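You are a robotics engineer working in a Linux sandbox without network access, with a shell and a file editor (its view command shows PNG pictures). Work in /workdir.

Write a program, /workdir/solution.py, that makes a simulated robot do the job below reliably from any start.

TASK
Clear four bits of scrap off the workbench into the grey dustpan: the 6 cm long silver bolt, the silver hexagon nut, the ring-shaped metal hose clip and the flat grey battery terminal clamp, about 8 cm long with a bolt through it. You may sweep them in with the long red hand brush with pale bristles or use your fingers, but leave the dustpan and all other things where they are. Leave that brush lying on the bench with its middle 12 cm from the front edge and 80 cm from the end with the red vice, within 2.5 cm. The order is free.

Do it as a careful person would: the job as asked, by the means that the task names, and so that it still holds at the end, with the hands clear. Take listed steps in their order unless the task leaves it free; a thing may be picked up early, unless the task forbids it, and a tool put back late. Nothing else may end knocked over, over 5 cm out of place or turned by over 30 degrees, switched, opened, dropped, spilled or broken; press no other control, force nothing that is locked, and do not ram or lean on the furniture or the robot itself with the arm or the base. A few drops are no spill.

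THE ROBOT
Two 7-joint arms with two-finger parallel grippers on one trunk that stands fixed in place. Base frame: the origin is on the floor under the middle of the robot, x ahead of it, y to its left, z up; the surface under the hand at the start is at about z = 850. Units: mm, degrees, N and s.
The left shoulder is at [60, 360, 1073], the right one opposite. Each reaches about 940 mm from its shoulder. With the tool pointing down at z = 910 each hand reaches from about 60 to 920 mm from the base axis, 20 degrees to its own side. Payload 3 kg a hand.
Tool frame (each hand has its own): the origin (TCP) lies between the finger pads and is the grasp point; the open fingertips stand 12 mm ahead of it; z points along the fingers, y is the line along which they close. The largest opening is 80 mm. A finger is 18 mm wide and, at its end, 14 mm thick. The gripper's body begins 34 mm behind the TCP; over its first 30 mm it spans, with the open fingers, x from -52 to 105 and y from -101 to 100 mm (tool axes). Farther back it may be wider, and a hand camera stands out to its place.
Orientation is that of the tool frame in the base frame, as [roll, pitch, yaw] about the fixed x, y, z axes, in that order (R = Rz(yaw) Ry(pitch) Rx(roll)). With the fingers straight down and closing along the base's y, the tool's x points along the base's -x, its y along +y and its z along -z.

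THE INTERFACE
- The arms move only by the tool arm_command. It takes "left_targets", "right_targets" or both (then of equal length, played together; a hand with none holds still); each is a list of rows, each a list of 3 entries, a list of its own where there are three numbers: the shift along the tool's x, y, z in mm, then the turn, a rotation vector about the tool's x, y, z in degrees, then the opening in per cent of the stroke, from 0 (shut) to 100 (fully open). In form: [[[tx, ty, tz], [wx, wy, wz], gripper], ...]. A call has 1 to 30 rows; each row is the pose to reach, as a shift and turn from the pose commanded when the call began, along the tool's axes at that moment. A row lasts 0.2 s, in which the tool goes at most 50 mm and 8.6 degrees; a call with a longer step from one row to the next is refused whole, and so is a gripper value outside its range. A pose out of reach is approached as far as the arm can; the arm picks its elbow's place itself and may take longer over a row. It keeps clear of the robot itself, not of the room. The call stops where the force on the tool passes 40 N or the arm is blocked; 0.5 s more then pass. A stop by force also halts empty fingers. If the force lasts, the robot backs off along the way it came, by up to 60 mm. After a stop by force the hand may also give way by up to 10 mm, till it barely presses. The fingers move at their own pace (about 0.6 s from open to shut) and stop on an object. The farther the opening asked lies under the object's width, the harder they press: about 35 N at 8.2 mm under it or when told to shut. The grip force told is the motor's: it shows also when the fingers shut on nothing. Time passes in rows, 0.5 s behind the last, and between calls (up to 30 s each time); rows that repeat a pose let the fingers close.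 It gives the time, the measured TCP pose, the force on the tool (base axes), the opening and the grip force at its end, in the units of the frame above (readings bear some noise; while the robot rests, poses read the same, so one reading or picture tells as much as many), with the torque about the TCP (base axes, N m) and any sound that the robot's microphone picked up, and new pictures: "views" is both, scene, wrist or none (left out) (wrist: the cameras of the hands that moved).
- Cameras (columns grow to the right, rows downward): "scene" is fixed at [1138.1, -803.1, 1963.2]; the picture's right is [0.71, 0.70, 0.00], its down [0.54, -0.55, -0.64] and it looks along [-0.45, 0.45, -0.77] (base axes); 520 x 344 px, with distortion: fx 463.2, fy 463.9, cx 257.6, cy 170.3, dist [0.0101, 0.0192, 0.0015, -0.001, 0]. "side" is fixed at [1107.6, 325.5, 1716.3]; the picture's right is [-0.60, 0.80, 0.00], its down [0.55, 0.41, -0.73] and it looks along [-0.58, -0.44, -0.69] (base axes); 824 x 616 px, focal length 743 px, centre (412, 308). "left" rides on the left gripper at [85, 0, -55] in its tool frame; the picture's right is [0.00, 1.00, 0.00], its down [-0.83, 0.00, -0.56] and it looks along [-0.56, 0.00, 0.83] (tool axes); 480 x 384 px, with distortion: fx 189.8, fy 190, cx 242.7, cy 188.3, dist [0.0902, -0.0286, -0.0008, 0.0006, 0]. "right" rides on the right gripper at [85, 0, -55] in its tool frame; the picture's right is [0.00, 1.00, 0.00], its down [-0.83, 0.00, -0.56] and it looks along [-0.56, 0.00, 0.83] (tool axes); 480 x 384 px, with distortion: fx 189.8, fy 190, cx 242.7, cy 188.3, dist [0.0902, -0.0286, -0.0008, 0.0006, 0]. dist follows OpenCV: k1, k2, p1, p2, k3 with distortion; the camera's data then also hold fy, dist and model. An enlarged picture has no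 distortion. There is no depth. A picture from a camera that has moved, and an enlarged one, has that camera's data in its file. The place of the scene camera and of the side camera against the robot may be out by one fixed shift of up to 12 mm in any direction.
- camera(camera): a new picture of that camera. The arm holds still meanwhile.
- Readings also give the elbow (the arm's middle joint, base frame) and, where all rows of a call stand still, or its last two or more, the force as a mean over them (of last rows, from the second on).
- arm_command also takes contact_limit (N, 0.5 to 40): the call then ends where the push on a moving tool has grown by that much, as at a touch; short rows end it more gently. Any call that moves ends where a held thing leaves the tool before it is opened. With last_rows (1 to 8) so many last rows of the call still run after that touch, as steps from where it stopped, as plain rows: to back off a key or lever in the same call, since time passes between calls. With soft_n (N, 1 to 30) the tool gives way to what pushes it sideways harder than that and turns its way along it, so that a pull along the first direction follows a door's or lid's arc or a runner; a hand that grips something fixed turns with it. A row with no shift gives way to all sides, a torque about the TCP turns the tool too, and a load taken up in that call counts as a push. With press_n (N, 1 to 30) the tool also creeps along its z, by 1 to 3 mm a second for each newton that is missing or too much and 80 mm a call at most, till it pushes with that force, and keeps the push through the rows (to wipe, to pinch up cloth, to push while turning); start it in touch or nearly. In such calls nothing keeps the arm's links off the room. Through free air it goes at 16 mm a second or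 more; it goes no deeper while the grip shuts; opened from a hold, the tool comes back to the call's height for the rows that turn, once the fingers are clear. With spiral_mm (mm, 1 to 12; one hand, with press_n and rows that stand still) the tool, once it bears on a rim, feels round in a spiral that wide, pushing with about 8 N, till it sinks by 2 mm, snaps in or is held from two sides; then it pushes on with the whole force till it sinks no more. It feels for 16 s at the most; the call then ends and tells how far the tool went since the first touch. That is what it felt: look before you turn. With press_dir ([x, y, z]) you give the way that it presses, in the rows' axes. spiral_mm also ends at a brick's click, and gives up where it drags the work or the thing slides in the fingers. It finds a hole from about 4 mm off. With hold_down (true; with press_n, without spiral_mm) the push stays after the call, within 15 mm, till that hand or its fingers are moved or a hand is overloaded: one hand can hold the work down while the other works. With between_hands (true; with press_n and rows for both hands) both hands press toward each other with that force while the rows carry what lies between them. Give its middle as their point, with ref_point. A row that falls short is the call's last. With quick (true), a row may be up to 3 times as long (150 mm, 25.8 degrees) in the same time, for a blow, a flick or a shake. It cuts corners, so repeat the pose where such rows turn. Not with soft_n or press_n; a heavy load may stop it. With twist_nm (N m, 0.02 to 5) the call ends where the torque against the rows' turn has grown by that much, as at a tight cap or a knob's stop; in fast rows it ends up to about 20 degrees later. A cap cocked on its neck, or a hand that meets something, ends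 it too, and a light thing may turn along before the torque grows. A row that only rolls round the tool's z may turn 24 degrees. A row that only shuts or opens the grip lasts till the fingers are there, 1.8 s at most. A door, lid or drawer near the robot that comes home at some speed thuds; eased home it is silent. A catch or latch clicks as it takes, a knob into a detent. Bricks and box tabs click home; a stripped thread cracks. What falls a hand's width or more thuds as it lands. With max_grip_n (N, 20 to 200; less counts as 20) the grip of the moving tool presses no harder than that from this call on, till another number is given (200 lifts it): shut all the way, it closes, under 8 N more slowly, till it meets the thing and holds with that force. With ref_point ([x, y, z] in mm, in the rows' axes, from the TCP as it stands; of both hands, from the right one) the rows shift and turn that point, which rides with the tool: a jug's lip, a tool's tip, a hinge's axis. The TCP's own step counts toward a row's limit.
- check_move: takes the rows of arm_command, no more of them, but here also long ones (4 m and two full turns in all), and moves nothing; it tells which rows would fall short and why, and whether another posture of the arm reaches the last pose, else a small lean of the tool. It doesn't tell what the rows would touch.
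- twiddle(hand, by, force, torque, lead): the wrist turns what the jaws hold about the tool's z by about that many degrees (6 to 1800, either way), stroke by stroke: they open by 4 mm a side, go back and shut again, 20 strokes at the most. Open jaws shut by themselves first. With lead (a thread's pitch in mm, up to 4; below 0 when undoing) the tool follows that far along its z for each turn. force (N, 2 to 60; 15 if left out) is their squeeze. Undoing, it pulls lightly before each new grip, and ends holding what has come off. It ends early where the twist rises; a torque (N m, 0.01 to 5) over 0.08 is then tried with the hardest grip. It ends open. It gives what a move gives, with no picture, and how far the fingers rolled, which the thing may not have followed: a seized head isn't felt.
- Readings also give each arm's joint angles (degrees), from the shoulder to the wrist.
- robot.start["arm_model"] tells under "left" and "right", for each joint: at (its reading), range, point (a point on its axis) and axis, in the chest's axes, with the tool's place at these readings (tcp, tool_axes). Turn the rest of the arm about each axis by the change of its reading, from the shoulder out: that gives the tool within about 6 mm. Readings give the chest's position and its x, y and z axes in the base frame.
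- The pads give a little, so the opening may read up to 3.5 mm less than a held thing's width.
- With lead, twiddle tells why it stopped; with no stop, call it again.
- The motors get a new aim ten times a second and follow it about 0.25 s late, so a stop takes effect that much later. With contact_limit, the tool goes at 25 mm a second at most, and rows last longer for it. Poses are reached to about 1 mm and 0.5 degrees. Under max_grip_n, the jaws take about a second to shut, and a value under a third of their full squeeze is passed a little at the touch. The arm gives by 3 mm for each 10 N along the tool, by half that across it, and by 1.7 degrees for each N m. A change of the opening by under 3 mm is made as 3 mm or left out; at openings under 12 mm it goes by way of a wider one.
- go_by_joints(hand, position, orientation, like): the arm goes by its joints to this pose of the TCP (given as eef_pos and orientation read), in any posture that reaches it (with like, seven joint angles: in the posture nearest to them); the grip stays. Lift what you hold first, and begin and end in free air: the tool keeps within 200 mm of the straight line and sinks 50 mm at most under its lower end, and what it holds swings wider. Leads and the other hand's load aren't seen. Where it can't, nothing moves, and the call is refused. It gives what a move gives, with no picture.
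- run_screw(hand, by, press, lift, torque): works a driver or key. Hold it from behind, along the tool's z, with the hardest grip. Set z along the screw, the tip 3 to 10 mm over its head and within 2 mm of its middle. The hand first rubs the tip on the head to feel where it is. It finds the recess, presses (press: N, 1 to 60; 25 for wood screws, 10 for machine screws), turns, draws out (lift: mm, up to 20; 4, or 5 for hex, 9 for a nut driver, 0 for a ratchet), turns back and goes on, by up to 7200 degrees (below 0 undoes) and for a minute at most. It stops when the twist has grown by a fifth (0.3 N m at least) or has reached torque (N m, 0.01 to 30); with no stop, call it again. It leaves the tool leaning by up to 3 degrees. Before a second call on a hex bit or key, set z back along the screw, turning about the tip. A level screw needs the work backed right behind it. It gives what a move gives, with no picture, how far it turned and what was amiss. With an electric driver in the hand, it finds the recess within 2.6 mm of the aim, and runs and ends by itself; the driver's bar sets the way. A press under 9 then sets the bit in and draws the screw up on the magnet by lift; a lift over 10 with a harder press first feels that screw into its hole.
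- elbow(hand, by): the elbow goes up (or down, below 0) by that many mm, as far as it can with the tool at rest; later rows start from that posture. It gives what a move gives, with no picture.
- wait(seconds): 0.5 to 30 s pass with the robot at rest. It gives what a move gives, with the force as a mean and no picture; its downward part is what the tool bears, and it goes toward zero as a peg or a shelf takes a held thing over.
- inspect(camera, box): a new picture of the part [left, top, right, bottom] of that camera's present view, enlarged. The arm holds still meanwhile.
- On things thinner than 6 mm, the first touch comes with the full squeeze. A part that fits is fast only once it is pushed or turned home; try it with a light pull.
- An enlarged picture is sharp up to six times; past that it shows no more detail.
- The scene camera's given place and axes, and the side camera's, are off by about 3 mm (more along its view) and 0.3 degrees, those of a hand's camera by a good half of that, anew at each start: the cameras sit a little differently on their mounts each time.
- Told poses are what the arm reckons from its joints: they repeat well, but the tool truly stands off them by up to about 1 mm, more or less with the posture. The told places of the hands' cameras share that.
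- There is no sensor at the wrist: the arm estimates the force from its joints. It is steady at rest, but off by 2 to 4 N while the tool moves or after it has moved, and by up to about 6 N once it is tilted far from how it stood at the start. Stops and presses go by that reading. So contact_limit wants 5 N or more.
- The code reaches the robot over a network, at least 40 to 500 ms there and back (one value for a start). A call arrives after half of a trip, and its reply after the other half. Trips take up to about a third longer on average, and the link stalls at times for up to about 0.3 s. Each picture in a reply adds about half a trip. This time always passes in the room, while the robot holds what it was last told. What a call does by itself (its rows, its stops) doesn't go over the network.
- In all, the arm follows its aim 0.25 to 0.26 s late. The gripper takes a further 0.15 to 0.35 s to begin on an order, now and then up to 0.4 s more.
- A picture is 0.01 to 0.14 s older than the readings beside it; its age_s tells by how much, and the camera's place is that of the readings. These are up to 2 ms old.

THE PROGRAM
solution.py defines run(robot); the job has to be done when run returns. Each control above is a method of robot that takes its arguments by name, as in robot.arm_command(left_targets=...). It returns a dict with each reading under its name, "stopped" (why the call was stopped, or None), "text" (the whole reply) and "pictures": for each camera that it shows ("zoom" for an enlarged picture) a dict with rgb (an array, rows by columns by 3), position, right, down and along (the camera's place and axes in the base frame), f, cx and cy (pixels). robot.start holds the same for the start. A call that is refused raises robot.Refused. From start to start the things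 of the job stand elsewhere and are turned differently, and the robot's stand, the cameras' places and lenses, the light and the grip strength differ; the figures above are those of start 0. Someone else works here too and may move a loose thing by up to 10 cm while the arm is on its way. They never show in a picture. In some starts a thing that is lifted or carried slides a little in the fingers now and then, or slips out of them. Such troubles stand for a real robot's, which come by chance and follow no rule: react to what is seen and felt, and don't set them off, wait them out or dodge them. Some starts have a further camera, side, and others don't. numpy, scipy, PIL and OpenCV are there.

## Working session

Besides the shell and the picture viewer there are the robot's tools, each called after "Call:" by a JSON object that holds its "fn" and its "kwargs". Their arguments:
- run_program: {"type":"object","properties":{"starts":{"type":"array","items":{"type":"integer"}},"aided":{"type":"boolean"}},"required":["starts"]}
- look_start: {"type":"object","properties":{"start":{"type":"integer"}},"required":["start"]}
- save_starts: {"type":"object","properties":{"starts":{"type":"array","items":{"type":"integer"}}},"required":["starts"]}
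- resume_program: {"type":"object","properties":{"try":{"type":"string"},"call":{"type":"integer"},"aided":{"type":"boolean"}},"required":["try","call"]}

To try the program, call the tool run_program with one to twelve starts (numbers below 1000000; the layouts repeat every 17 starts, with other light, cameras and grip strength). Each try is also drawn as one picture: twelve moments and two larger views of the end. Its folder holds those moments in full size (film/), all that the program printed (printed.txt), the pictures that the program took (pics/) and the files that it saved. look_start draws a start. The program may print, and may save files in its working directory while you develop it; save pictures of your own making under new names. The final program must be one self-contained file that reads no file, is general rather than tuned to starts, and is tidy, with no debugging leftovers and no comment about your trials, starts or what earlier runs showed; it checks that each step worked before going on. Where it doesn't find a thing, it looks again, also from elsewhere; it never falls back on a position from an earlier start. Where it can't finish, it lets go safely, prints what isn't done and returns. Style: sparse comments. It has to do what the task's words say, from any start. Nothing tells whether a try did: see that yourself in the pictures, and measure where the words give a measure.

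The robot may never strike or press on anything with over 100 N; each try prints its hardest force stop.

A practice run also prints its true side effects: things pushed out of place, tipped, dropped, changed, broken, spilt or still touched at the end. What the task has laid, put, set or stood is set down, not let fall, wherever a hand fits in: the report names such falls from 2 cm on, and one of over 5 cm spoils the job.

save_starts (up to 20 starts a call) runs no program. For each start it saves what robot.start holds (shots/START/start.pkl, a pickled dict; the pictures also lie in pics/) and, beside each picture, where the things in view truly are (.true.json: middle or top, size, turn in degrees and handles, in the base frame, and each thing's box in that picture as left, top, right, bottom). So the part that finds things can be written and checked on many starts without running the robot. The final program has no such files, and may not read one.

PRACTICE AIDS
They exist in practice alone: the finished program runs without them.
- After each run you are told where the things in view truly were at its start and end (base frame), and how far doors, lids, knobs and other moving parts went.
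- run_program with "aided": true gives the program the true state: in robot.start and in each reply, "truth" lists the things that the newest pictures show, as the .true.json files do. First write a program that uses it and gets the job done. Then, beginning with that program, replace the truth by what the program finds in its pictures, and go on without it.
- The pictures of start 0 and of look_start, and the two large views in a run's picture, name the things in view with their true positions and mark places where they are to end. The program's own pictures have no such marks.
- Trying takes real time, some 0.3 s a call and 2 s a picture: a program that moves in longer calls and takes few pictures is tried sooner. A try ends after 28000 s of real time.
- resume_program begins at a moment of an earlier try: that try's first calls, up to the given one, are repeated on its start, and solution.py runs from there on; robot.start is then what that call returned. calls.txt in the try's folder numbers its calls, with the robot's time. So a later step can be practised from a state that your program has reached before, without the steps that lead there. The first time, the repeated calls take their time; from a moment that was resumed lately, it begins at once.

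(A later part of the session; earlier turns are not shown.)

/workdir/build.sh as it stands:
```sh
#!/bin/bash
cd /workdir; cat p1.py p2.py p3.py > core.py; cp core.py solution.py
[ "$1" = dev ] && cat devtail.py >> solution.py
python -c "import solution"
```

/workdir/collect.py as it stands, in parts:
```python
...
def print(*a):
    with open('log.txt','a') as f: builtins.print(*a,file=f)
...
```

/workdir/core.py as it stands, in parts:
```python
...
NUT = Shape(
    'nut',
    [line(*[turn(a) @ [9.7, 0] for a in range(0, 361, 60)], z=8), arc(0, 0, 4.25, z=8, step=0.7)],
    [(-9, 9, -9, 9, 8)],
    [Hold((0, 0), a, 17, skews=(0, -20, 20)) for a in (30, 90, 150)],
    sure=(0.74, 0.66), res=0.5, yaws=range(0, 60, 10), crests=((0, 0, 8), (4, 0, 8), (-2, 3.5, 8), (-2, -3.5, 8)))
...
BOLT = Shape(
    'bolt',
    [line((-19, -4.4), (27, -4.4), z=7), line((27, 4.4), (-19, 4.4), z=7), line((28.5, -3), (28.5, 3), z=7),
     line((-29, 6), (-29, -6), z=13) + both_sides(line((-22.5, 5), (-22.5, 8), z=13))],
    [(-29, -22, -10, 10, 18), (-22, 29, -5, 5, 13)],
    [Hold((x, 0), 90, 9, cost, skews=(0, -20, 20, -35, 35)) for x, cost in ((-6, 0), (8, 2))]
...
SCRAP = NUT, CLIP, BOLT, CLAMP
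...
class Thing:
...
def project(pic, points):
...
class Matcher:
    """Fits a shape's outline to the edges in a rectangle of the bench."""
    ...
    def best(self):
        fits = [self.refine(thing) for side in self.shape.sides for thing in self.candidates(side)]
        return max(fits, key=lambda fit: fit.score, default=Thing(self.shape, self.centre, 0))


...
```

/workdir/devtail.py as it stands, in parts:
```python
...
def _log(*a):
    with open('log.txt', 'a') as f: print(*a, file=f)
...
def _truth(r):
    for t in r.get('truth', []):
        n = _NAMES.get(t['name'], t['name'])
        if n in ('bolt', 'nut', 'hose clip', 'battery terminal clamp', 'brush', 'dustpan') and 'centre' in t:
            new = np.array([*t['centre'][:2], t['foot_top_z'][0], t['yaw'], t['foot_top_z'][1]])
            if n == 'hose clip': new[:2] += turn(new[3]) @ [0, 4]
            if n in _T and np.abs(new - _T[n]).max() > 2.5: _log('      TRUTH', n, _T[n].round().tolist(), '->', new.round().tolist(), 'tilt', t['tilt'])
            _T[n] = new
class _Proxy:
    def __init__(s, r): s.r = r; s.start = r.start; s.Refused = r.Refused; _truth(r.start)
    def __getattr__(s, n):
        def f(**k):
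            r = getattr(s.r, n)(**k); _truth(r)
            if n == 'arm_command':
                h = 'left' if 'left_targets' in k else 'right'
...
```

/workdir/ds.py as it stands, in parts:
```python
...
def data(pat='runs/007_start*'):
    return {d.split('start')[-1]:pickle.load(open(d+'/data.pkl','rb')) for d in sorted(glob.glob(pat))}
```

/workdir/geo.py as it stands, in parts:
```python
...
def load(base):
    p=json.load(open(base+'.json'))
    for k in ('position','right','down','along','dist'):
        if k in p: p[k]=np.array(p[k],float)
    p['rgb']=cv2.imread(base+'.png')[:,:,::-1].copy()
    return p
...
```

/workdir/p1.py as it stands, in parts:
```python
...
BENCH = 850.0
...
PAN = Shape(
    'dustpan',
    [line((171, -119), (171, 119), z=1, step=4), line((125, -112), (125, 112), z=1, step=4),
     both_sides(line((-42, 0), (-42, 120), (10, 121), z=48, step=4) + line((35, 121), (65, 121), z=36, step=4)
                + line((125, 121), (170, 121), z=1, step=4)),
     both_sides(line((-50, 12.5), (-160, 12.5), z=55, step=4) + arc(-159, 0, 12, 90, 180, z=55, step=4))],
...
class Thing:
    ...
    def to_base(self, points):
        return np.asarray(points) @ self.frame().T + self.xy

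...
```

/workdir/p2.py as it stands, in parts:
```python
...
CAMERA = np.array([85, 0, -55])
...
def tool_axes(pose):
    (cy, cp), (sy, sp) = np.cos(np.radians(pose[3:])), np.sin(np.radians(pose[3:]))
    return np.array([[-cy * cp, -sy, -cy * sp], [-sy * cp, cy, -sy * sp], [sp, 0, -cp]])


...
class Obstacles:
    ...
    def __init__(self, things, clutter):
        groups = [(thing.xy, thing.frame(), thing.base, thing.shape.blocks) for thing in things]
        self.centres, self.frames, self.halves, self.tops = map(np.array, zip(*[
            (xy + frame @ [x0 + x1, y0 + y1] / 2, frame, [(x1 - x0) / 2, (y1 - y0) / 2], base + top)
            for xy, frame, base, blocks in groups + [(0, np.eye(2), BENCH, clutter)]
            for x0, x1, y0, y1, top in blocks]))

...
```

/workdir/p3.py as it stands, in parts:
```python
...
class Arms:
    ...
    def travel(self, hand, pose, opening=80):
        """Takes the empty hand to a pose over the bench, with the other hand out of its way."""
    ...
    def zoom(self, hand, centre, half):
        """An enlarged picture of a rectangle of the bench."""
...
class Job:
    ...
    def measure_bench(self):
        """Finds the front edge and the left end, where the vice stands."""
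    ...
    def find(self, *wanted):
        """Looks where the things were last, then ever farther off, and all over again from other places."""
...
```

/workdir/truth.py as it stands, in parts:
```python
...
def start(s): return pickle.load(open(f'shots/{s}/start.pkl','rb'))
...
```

View /workdir/pics/handle.png

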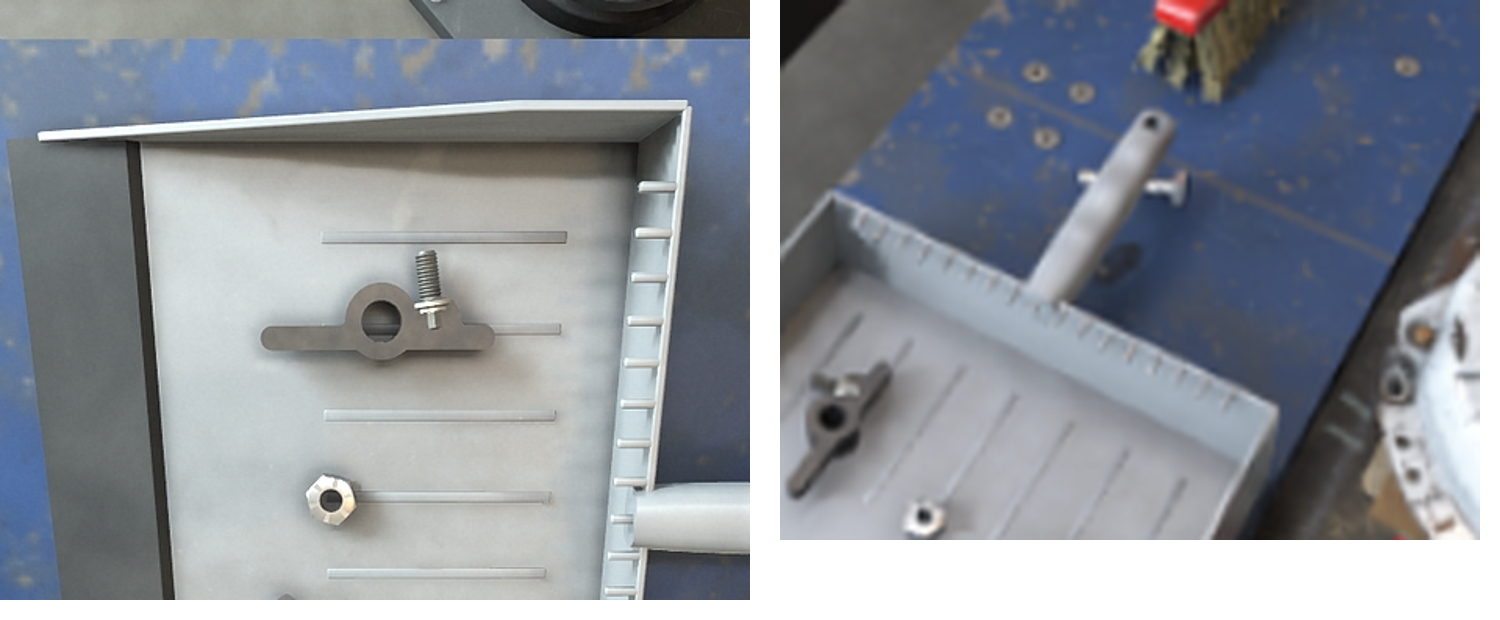

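```bash
cd /workdir && python - <<'E'
import pickle
s=pickle.load(open('shots/0/start.pkl','rb'))
for h in ('left','right'):
    m=s['arm_model'][h]
    print(h, {k:v for k,v in m.items() if k!='joints'} if isinstance(m,dict) else '')
    for j in (m['joints'] if isinstance(m,dict) and 'joints' in m else m): print('  ',j)
E
cat rollchk.py; cat exp4.py | head -60
```

```text
left {'at': [21.93, 13.35, 6.03, 80.33, -1.41, 86.41, 27.9], 'range': [[-164.0, 164.0], [-99.0, 99.0], [-164.0, 164.0], [6.0, 174.0], [-164.0, 164.0], [-33.0, 179.0], [-209.0, 119.0]], 'point': [[60.0, 360.0, 0.0], [60.0, 360.0, 0.0], [127.7, 332.7, 307.5], [198.5, 294.9, 288.5], [542.8, 115.0, 346.7], [542.8, 115.0, 346.7], [620.5, 73.9, 239.7]], 'axis': [[0.0, 0.0, -1.0], [0.3735, 0.9276, 0.0], [-0.2142, 0.0862, -0.973], [0.4662, 0.8843, -0.0243], [-0.8821, 0.4668, 0.0629], [0.4677, 0.8839, 0.0002], [0.0001, -0.0003, 1.0]], 'slides': [False, False, False, False, False, False, False], 'tcp': [620.5, 73.9, 139.7], 'tool_axes': [[-1.0, -0.0003, 0.0001], [-0.0003, 1.0, 0.0003], [-0.0001, 0.0003, -1.0]]}
   at
   range
   point
   axis
   slides
   tcp
   tool_axes
right {'at': [0.24, -13.42, -1.47, 111.33, -0.37, 82.05, -1.15], 'range': [[-164.0, 164.0], [-99.0, 99.0], [-164.0, 164.0], [6.0, 174.0], [-164.0, 164.0], [-33.0, 179.0], [-209.0, 119.0]], 'point': [[60.0, -360.0, 0.0], [60.0, -360.0, 0.0], [-13.3, -360.3, 307.4], [66.9, -362.1, 326.5], [458.5, -370.4, 355.3], [458.5, -370.4, 355.3], [546.6, -372.2, 248.4]], 'axis': [[0.0, 0.0, 1.0], [-0.0041, 1.0, 0.0], [-0.232, -0.001, 0.9727], [0.0208, 0.9998, 0.0059], [0.9903, -0.0198, -0.1377], [0.0199, 0.9998, -0.0005], [0.0006, -0.0005, -1.0]], 'slides': [False, False, False, False, False, False, False], 'tcp': [546.6, -372.3, 148.4], 'tool_axes': [[-1.0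, -0.0002, -0.0006], [-0.0002, 1.0, -0.0005], [0.0006, -0.0005, -1.0]]}
   at
   range
   point
   axis
   slides
   tcp
   tool_axes
import glob,re,sys,numpy as np
for lg in sorted(glob.glob(f'runs/{sys.argv[1]}_*/log.txt')):
    R=[]
    for l in open(lg):
        m=re.match(r'\s+\S+ ([lr]) \d+ g? +\[(-?\d+), (-?\d+), (-?\d+)\] \[(-?\d+), (-?\d+), (-?\d+)\]',l)
        if m:
            x,y,z,r,p,yw=map(int,m.groups()[1:]); yaw=(yw+360)%360-180; s=1 if m[1]=='l' else -1
            R.append(round(s*(yaw-np.degrees(np.arctan2(y-360*s,x-60)))))
    print(lg[5:-8],min(R),max(R),end='; ')
def _drag(self, shape, by, top, point=(0, 0), press=6):
    a = self.arms; t = self.things[shape]; hand = hand_for(t.xy)
    p = np.r_[t.to_base(point), t.base + top + 12, 0, 0]
    a.travel(hand, raised(p, HOVER), 0)
    _log('DRAG', shape.name, by, 'above', a.lower(hand, p - [0, 0, 3, 0, 0]))
    here = a.pose(hand)
    a.move(hand, here + [*by, 0, 0, 0], step=8, press_n=press)
    a.rise(hand); self.find(shape)
def work(self):
    self.measure_bench(); self.survey()
    def way(s): return (50 if self.things[s].xy[0] < self.front + 150 else -50, 0)
    _drag(self, NUT, way(NUT), 8); _drag(self, NUT, way(NUT), 8, (8, 0))
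    _drag(self, BOLT, self.things[BOLT].frame() @ [0, 50], 10); _drag(self, BOLT, self.things[BOLT].frame() @ [40, 0], 10)
    _drag(self, CLIP, way(CLIP), 10, (0, 20))
    _drag(self, CLAMP, (-50, 0), 12.5, (20, -2))
    self.step(); self.step()
    for s in SCRAP:
        if self.in_place(s):
            pan = self.things[PAN]
            _drag(self, s, pan.frame() @ [0, -30 * np.sign(pan.to_own(self.things[s].xy)[1])], 11)
Job.work = work
```

```bash
cd /workdir && cp p1.py old/p1_v2.py && cp p2.py old/p2_v2.py && cp p3.py old/p3_v2.py && cat ed.py && python - <<'E'
s=open('devtail.py').read()
s=s.replace("""    def __init__(s, r): s.r = r; s.start = r.start; s.Refused = r.Refused; _truth(r.start)
""","""    def __init__(s, r):
        s.r = r; s.start = dict(r.start); s.Refused = r.Refused; _truth(r.start)
        if not {'left', 'right'} <= set(s.start.get('pictures', {})):
            s.start['pictures'] = {h: r.camera(camera=h)['pictures'][h] for h in ('left', 'right')}
""")
open('devtail.py','w').write(s)
E
cat > exp5.py <<'E'
def work(self):
    a = self.arms
    self.measure_bench(); self.find(PAN)
    pan = self.things[PAN]; spot = pan.to_base([-110, 0])
    for away, h in ((250, 180), (330, 150), (200, 250)):
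        pose = np.array([0, 0, 0, 0, -15.]); pose[:3] = [spot[0] - away, spot[1], BENCH + h] - tool_axes(pose) @ CAMERA
        _log('travel', a.travel('right', pose), a.state['right_joint angles'])
        a.zoom('right', spot + [30, 0], (110, 110))
        _PICS[-1].update(pan=(pan.xy, pan.yaw))
Job.work = work
E
./build.sh dev && cat exp5.py >> solution.py
```

```text
def sub(path, *pairs):
    s = open(path).read()
    for a, b in pairs:
        assert s.count(a) == 1, (path, a, s.count(a))
        s = s.replace(a, b)
    open(path, 'w').write(s)
```

Call:
{"fn": "resume_program", "kwargs": {"try": "034_start3406", "call": 56, "aided": true}}

```text
start 3406: the program ran to its end; ended at 166 s after 15 calls; force stops 0; side effects: none; picture: runs/036_start3406/film.png
truly, at the start (base frame, mm): bolt middle [491.0, 2.0, 859.0], turned -160.0 degrees; dustpan top [510.0, -250.0, 855.0], turned -90.0 degrees; nut middle [431.0, -12.0, 854.0], turned 32.0 degrees; hose clip middle [462.0, 105.0, 856.0], turned -40.0 degrees; battery terminal clamp middle [732.0, -258.0, 859.0], turned -98.0 degrees; hand brush middle [581.0, 337.0, 889.0], turned -90.0 degrees; workbench top top [880.0, -20.0, 850.0], turned -90.0 degrees; small washer middle [674.0, 310.0, 853.0], turned -90.0 degrees; cover bolt middle [670.0, 186.0, 884.0], turned -90.0 degrees; cover bolt middle [759.0, 275.0, 884.0], turned -90.0 degrees; purple battery pack release button middle [773.0, 366.0, 895.0], slid to -0.0 (shut 0.0, open 3.0); black card end middle [715.0, 318.0, 853.0], turned to 0.0 degrees (shut 0.0, open 150.0); dustpan middle [510.0, -212.0, 882.0], turned -90.0 degrees; flattened wiper sleeve middle [780.0, 316.0, 853.0], turned -90.0 degrees; purple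 battery pack middle [819.0, 356.0, 878.0], turned -102.0 degrees; plastic tag middle [681.0, -119.0, 851.0], turned -90.0 degrees
truly, at the end (base frame, mm): bolt middle [491.0, 2.0, 859.0], turned -160.0 degrees; dustpan top [510.0, -250.0, 855.0], turned -90.0 degrees; nut middle [431.0, -12.0, 854.0], turned 32.0 degrees; hose clip middle [462.0, 105.0, 856.0], turned -40.0 degrees; battery terminal clamp middle [448.0, -259.0, 860.0], turned -82.0 degrees; hand brush middle [581.0, 337.0, 889.0], turned -90.0 degrees; workbench top top [880.0, -20.0, 850.0], turned -90.0 degrees; spare purple pack release button middle [703.0, -502.0, 892.0], slid to -0.0 (shut 0.0, open 3.0); parts scale tare button middle [689.0, 570.0, 869.0], slid to -0.0 (shut 0.0, open 2.0); sponge middle [710.0, -610.0, 866.0]; small washer middle [674.0, 310.0, 853.0], turned -90.0 degrees; spare purple pack middle [750.0, -495.0, 875.0], turned -82.0 degrees
truly, parts that move: purple battery pack release button slides from 0 (shut) to 3 (open) mm: -0 at the start, -0 to -0 on the way, -0 at the end; black card end turns from 0 (shut) to 150 (open) degrees: 0 at the start, 0 to 0 on the way, 0 at the end; parts scale tare button slides from 0 (shut) to 2 (open) mm: -0 at the start, -0 to -0 on the way, -0 at the end; spare purple pack release button slides from 0 (shut) to 3 (open) mm: -0 at the start, -0 to -0 on the way, -0 at the end; vice jaw slides from 0 (shut) to 80 (open) mm: 0 at the start, 0 to 0 on the way, 0 at the end; round cream release button slides from 0 (shut) to 4 (open) mm: -0 at the start, -0 to -0 on the way, -0 at the end; terminal clamp bolt turns from 0 (shut) to 720 (open) degrees: -0 at the start, -0 to -0 on the way, -0 at the end
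Not done: the brush was not found; the nut was not found; the hose clip was not found; the bolt was not found; the battery terminal clamp was not found
```

```bash
cd /workdir && cat runs/036_start3406/log.txt | cut -c1-200 | tail -12; python - <<'E'
from PIL import Image, ImageDraw
import glob,pickle,numpy as np
fs=sorted(glob.glob('runs/034_start3406/film/*.png'))[3:10]
W=Image.new('RGB',(1500,900),'white')
for i,f in enumerate(fs):
    a=Image.open(f); w,h=a.size
    c=a.crop((int(w*.45),int(h*.42),int(w*.65),int(h*.66))).resize((368,276),Image.LANCZOS); ImageDraw.Draw(c).text((3,3),f[-11:],fill='yellow'); W.paste(c,(i%4*372,i//4*280))
D=pickle.load(open('runs/036_start3406/data.pkl','rb'))['pics']
for i,p in enumerate(D[-3:]):
    W.paste(Image.fromarray(p['rgb']).resize((420,336)),(i*430,562))
W.save('pics/handle.png')
E
```

```text
 find ['dustpan']
    150.8 l 7  [430, 480, 1181] [180, 0, -180] w 80.0 0.1 F [-2.2, 1.3, 0.8]  
    153.7 r 11  [584, -250, 1166] [180, -15, -180] w 80.0 0.1 F [-1.5, 0.6, -0.1]  
  look 1 [515, -250] 390 [dustpan 1.39 [512, -213] -90 e2.3]
    158.4 r 10  [358, -104, 998] [-180, 15, -180] w 80.0 0.0 F [0.6, 0.8, 0.8]  
travel True [30.8, -26.9, 13.3, 160.5, -7.7, 35.0, 49.0]
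    160.1 r 5  [278, -103, 969] [-180, 15, 180] w 80.0 0.0 F [-0.3, 0.7, -0.2]  
travel True [36.9, -34.8, 20.0, 170.3, -1.9, 34.1, 56.2]
    162.2 r 7  [409, -103, 1068] [180, 15, -180] w 80.0 0.1 F [-0.6, 1.2, 0.7]  
travel True [29.9, -25.7, 8.7, 148.7, -7.4, 45.2, 42.7]
    165.7 r 14  [430, -560, 1180] [180, 0, -180] w 80.0 0.2 F [-0.9, 1.2, -0.1]  
cpu 2.943600725
```

View /workdir/pics/handle.png

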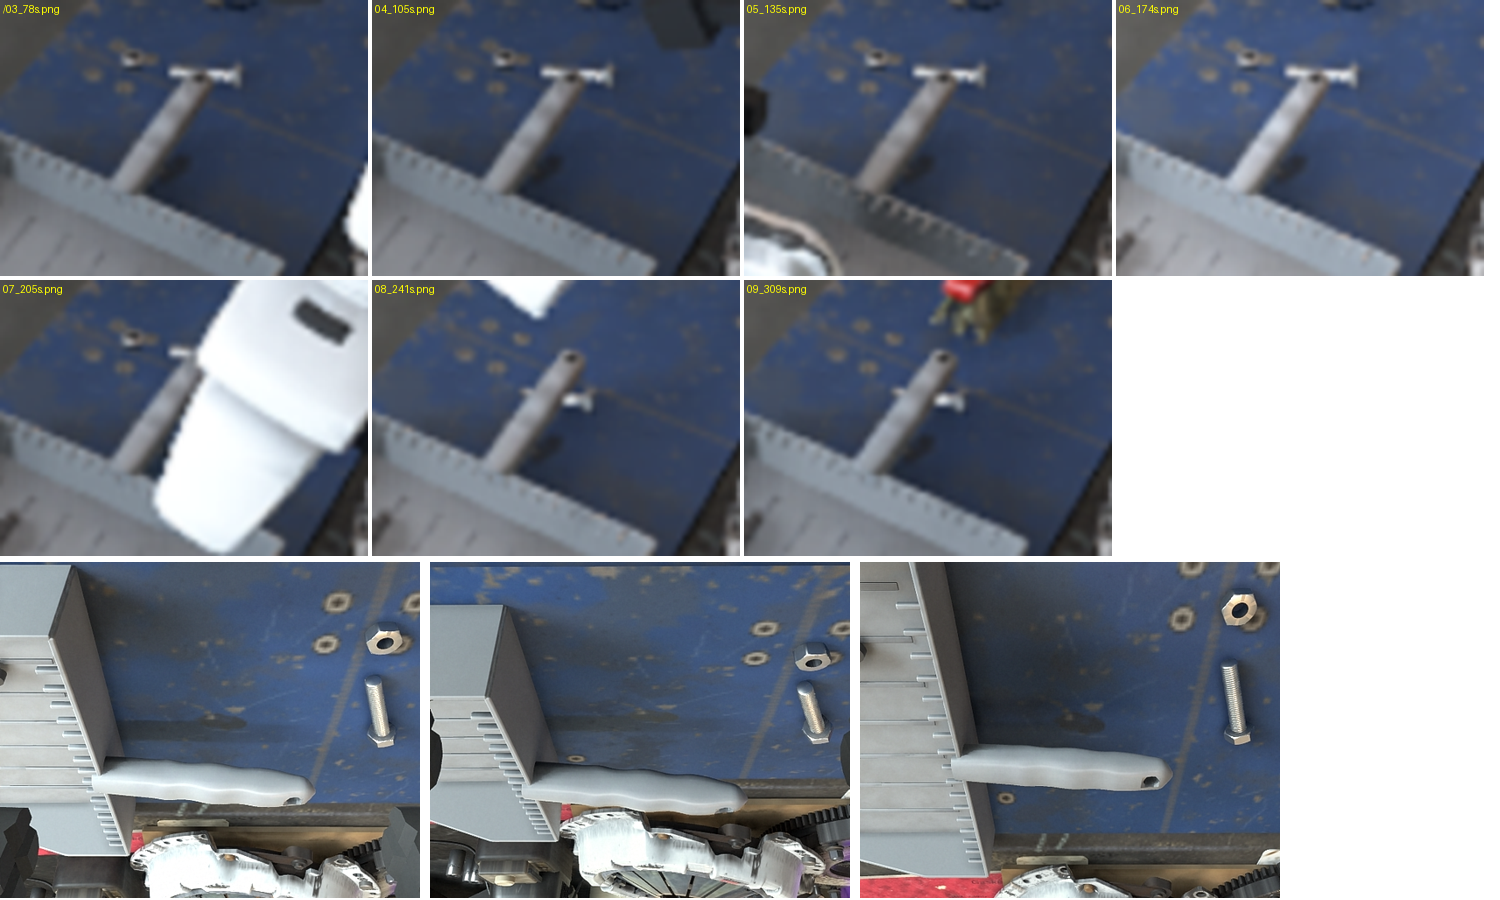

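```bash
cd /workdir && cat > solution.py <<'E'
def run(robot):
    print([l for l in robot.start['text'].split('\n') if l.startswith(('t:', 'right_eef', 'right_ori', 'right_w', 'right_f'))])
    def bolt(r): print(r['t'], [(t['name'], t.get('centre')) for t in r.get('truth', []) if t['name'] in ('bolt', 'nut')])
    bolt(robot.camera(camera='scene')); robot.wait(seconds=3); bolt(robot.camera(camera='scene'))
E
```

```text
(no output)
```

Call:
{"fn": "resume_program", "kwargs": {"try": "034_start3406", "call": 82, "aided": true}}

```text
start 3406: the program crashed; ended at 222 s after 1 calls; force stops 0; side effects: none; picture: runs/037_start3406/film.png
truly, at the start (base frame, mm): bolt middle [491.0, 2.0, 859.0], turned -160.0 degrees; dustpan top [510.0, -250.0, 855.0], turned -90.0 degrees; nut middle [431.0, -12.0, 854.0], turned 32.0 degrees; hose clip middle [462.0, 105.0, 856.0], turned -40.0 degrees; battery terminal clamp middle [732.0, -258.0, 859.0], turned -98.0 degrees; hand brush middle [581.0, 337.0, 889.0], turned -90.0 degrees; workbench top top [880.0, -20.0, 850.0], turned -90.0 degrees; small washer middle [674.0, 310.0, 853.0], turned -90.0 degrees; cover bolt middle [670.0, 186.0, 884.0], turned -90.0 degrees; cover bolt middle [759.0, 275.0, 884.0], turned -90.0 degrees; purple battery pack release button middle [773.0, 366.0, 895.0], slid to -0.0 (shut 0.0, open 3.0); black card end middle [715.0, 318.0, 853.0], turned to 0.0 degrees (shut 0.0, open 150.0); dustpan middle [510.0, -212.0, 882.0], turned -90.0 degrees; flattened wiper sleeve middle [780.0, 316.0, 853.0], turned -90.0 degrees; purple battery pack middle [819.0, 356.0, 878.0], turned -102.0 degrees; plastic tag middle [681.0, -119.0, 851.0], turned -90.0 degrees
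truly, at the end (base frame, mm): bolt middle [491.0, 2.0, 859.0], turned -160.0 degrees; dustpan top [510.0, -250.0, 855.0], turned -90.0 degrees; nut middle [431.0, -12.0, 854.0], turned 32.0 degrees; hose clip middle [570.0, -283.0, 860.0], turned -47.0 degrees; battery terminal clamp middle [448.0, -259.0, 860.0], turned -82.0 degrees; hand brush middle [581.0, 337.0, 889.0], turned -90.0 degrees; workbench top top [880.0, -20.0, 850.0], turned -90.0 degrees; terminal clamp bolt middle [442.0, -239.0, 862.0], turned to -0.0 degrees (shut 0.0, open 720.0); dustpan middle [510.0, -212.0, 882.0], turned -90.0 degrees; cover bolt middle [702.0, 66.0, 884.0], turned -90.0 degrees; plastic tag middle [681.0, -119.0, 851.0], turned -90.0 degrees; plastic tag middle [680.0, 115.0, 851.0], turned -90.0 degrees; cover bolt middle [670.0, 186.0, 884.0], turned -90.0 degrees; pressure plate middle [786.0, -61.0, 894.0], turned -90.0 degrees; red box flap middle [727.0, -239.0, 851.0], turned -90.0 degrees; flywheel middle [791.0, 154.0, 875.0], turned -90.0 degrees
truly, parts that move: purple battery pack release button slides from 0 (shut) to 3 (open) mm: -0 at the start, -0 to -0 on the way, -0 at the end; black card end turns from 0 (shut) to 150 (open) degrees: 0 at the start, 0 to 0 on the way, 0 at the end; round cream release button slides from 0 (shut) to 4 (open) mm: -0 at the start, -0 to -0 on the way, -0 at the end; terminal clamp bolt turns from 0 (shut) to 720 (open) degrees: -0 at the start, -0 to -0 on the way, -0 at the end; spare purple pack release button slides from 0 (shut) to 3 (open) mm: -0 at the start, -0 to -0 on the way, -0 at the end; parts scale tare button slides from 0 (shut) to 2 (open) mm: -0 at the start, -0 to -0 on the way, -0 at the end
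['t: 222.3', 'right_eef_pos: [433.0, -12.3, 965.0]', 'right_orientation: [179.5, -0.3, 151.7]', 'right_force: [-0.5, 0.8, 1.5]', 'right_width: 38.6']
Traceback (most recent call last):
  File "solution.py", line 4, in run
    bolt(robot.camera(camera='scene')); robot.wait(seconds=3); bolt(robot.camera(camera='scene'))
    ~~~~^^^^^^^^^^^^^^^^^^^^^^^^^^^^^^
  File "solution.py", line 3, in bolt
    def bolt(r): print(r['t'], [(t['name'], t.get('centre')) for t in r.get('truth', []) if t['name'] in ('bolt', 'nut')])
                       ~^^^^^
KeyError: 't'
```

```bash
cd /workdir && cat > solution.py <<'E'
def run(robot):
    print([l for l in robot.start['text'].split('\n') if l.startswith(('t:', 'right_eef', 'right_ori', 'right_w', 'right_f'))])
E
```

```text
(no output)
```

Call:
{"fn": "resume_program", "kwargs": {"try": "034_start3406", "call": 85}}

```text
start 3406: the program ran to its end; ended at 230 s after 0 calls; force stops 0; side effects: nut is still touched; picture: runs/038_start3406/film.png
truly, at the start (base frame, mm): bolt middle [491.0, 2.0, 859.0], turned -160.0 degrees; dustpan top [510.0, -250.0, 855.0], turned -90.0 degrees; nut middle [431.0, -12.0, 854.0], turned 32.0 degrees; hose clip middle [462.0, 105.0, 856.0], turned -40.0 degrees; battery terminal clamp middle [732.0, -258.0, 859.0], turned -98.0 degrees; hand brush middle [581.0, 337.0, 889.0], turned -90.0 degrees; workbench top top [880.0, -20.0, 850.0], turned -90.0 degrees; small washer middle [674.0, 310.0, 853.0], turned -90.0 degrees; cover bolt middle [670.0, 186.0, 884.0], turned -90.0 degrees; cover bolt middle [759.0, 275.0, 884.0], turned -90.0 degrees; purple battery pack release button middle [773.0, 366.0, 895.0], slid to -0.0 (shut 0.0, open 3.0); black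 card end middle [715.0, 318.0, 853.0], turned to 0.0 degrees (shut 0.0, open 150.0); dustpan middle [510.0, -212.0, 882.0], turned -90.0 degrees; flattened wiper sleeve middle [780.0, 316.0, 853.0], turned -90.0 degrees; purple battery pack middle [819.0, 356.0, 878.0], turned -102.0 degrees; plastic tag middle [681.0, -119.0, 851.0], turned -90.0 degrees
truly, at the end (base frame, mm): bolt middle [499.0, -50.0, 859.0], turned -164.0 degrees; dustpan top [510.0, -250.0, 855.0], turned -90.0 degrees; nut middle [431.0, -12.0, 867.0], turned 32.0 degrees; hose clip middle [570.0, -283.0, 860.0], turned -47.0 degrees; battery terminal clamp middle [448.0, -259.0, 860.0], turned -82.0 degrees; hand brush middle [581.0, 337.0, 889.0], turned -90.0 degrees; workbench top top [880.0, -20.0, 850.0], turned -90.0 degrees; terminal clamp bolt middle [442.0, -239.0, 862.0], turned to -0.0 degrees (shut 0.0, open 720.0); dustpan middle [510.0, -212.0, 882.0], turned -90.0 degrees; plastic tag middle [681.0, -119.0, 851.0], turned -90.0 degrees; plastic tag middle [680.0, 115.0, 851.0], turned -90.0 degrees; cover bolt middle [702.0, 66.0, 884.0], turned -90.0 degrees; cover bolt middle [670.0, 186.0, 884.0], turned -90.0 degrees; pressure plate middle [786.0, -61.0, 894.0], turned -90.0 degrees; red box flap middle [727.0, -239.0, 851.0], turned -90.0 degrees; flywheel middle [791.0, 154.0, 875.0], turned -90.0 degrees
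truly, parts that move: purple battery pack release button slides from 0 (shut) to 3 (open) mm: -0 at the start, -0 to -0 on the way, -0 at the end; black card end turns from 0 (shut) to 150 (open) degrees: 0 at the start, 0 to 0 on the way, 0 at the end; terminal clamp bolt turns from 0 (shut) to 720 (open) degrees: -0 at the start, -0 to -0 on the way, -0 at the end
['t: 230.4', 'right_eef_pos: [433.5, -12.4, 876.3]', 'right_orientation: [180.0, 0.4, 152.0]', 'right_force: [0.1, 0.0, -0.1]', 'right_width: 15.6']
```

```bash
cd /workdir && ./build.sh dev && python - <<'E'
from core import *
import pickle
from PIL import Image
D=pickle.load(open('runs/036_start3406/data.pkl','rb'))['pics']
pan=Thing(PAN,np.array([510,-212.]),-90)
ims=[]
for p in D[-3:]:
    im=cv2.resize(p['rgb'],None,fx=1.5,fy=1.5,interpolation=cv2.INTER_CUBIC).copy()
    for x in (-55,-85,-115,-150):
        zc=np.interp(x,[-159,-43],[53,42])
        a=np.radians(np.arange(0,360,10))
        P=np.c_[pan.to_base(np.c_[np.full(36,x),13*np.cos(a)]),850+zc+10.5*np.sin(a)]
        u,v=project(p,P); cv2.polylines(im,[(np.c_[u+.5,v+.5]*1.5*8).astype(np.int32)],True,(255,0,0),1,cv2.LINE_AA,3)
    ims.append(im[270:470,100:600])
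Image.fromarray(np.hstack(ims)).save('pics/handle.png')
E
```

```text
(no output)
```

View /workdir/pics/handle.png

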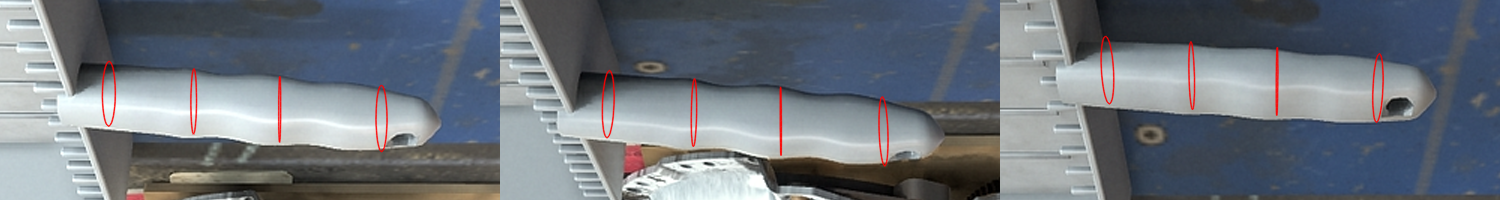

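```bash
cd /workdir && python - <<'E'
from core import *
import pickle
D=pickle.load(open('runs/036_start3406/data.pkl','rb'))['pics']
for p in D[-3:]:
    for sh,c in ((NUT,(431,-12)),(BOLT,(491,2))):
        f=Matcher(p,sh,c,(20,20),850).best(); print(sh.name,round(f.score/sh.sure[0],2),f.xy.round(1),round(f.yaw),end=' | ')
    for sh in SCRAP:
        f=Matcher(p,sh,(510,-105),(35,60),850).best(); print('neg',sh.name[-5:],round(f.score/sh.sure[0],2),end=' ')
    print()
E
```

```text
nut 1.15 [432.8 -12.1] 32 | bolt 0.65 [4.898e+02 4.000e-01] -159 | neg nut 0.13 neg  clip 0.4 neg bolt 0.16 neg clamp 0.42 
nut 1.11 [433.5 -11.7] 30 | bolt 0.31 [ 4.878e+02 -2.000e-01] -158 | neg nut 0.14 neg  clip 0.16 neg bolt 0.13 neg clamp 0.35 
nut 1.2 [433.2 -12.2] 31 | bolt 0.82 [494.8   0.8] -162 | neg nut 0.21 neg  clip 0.4 neg bolt 0.11 neg clamp 0.55 
```

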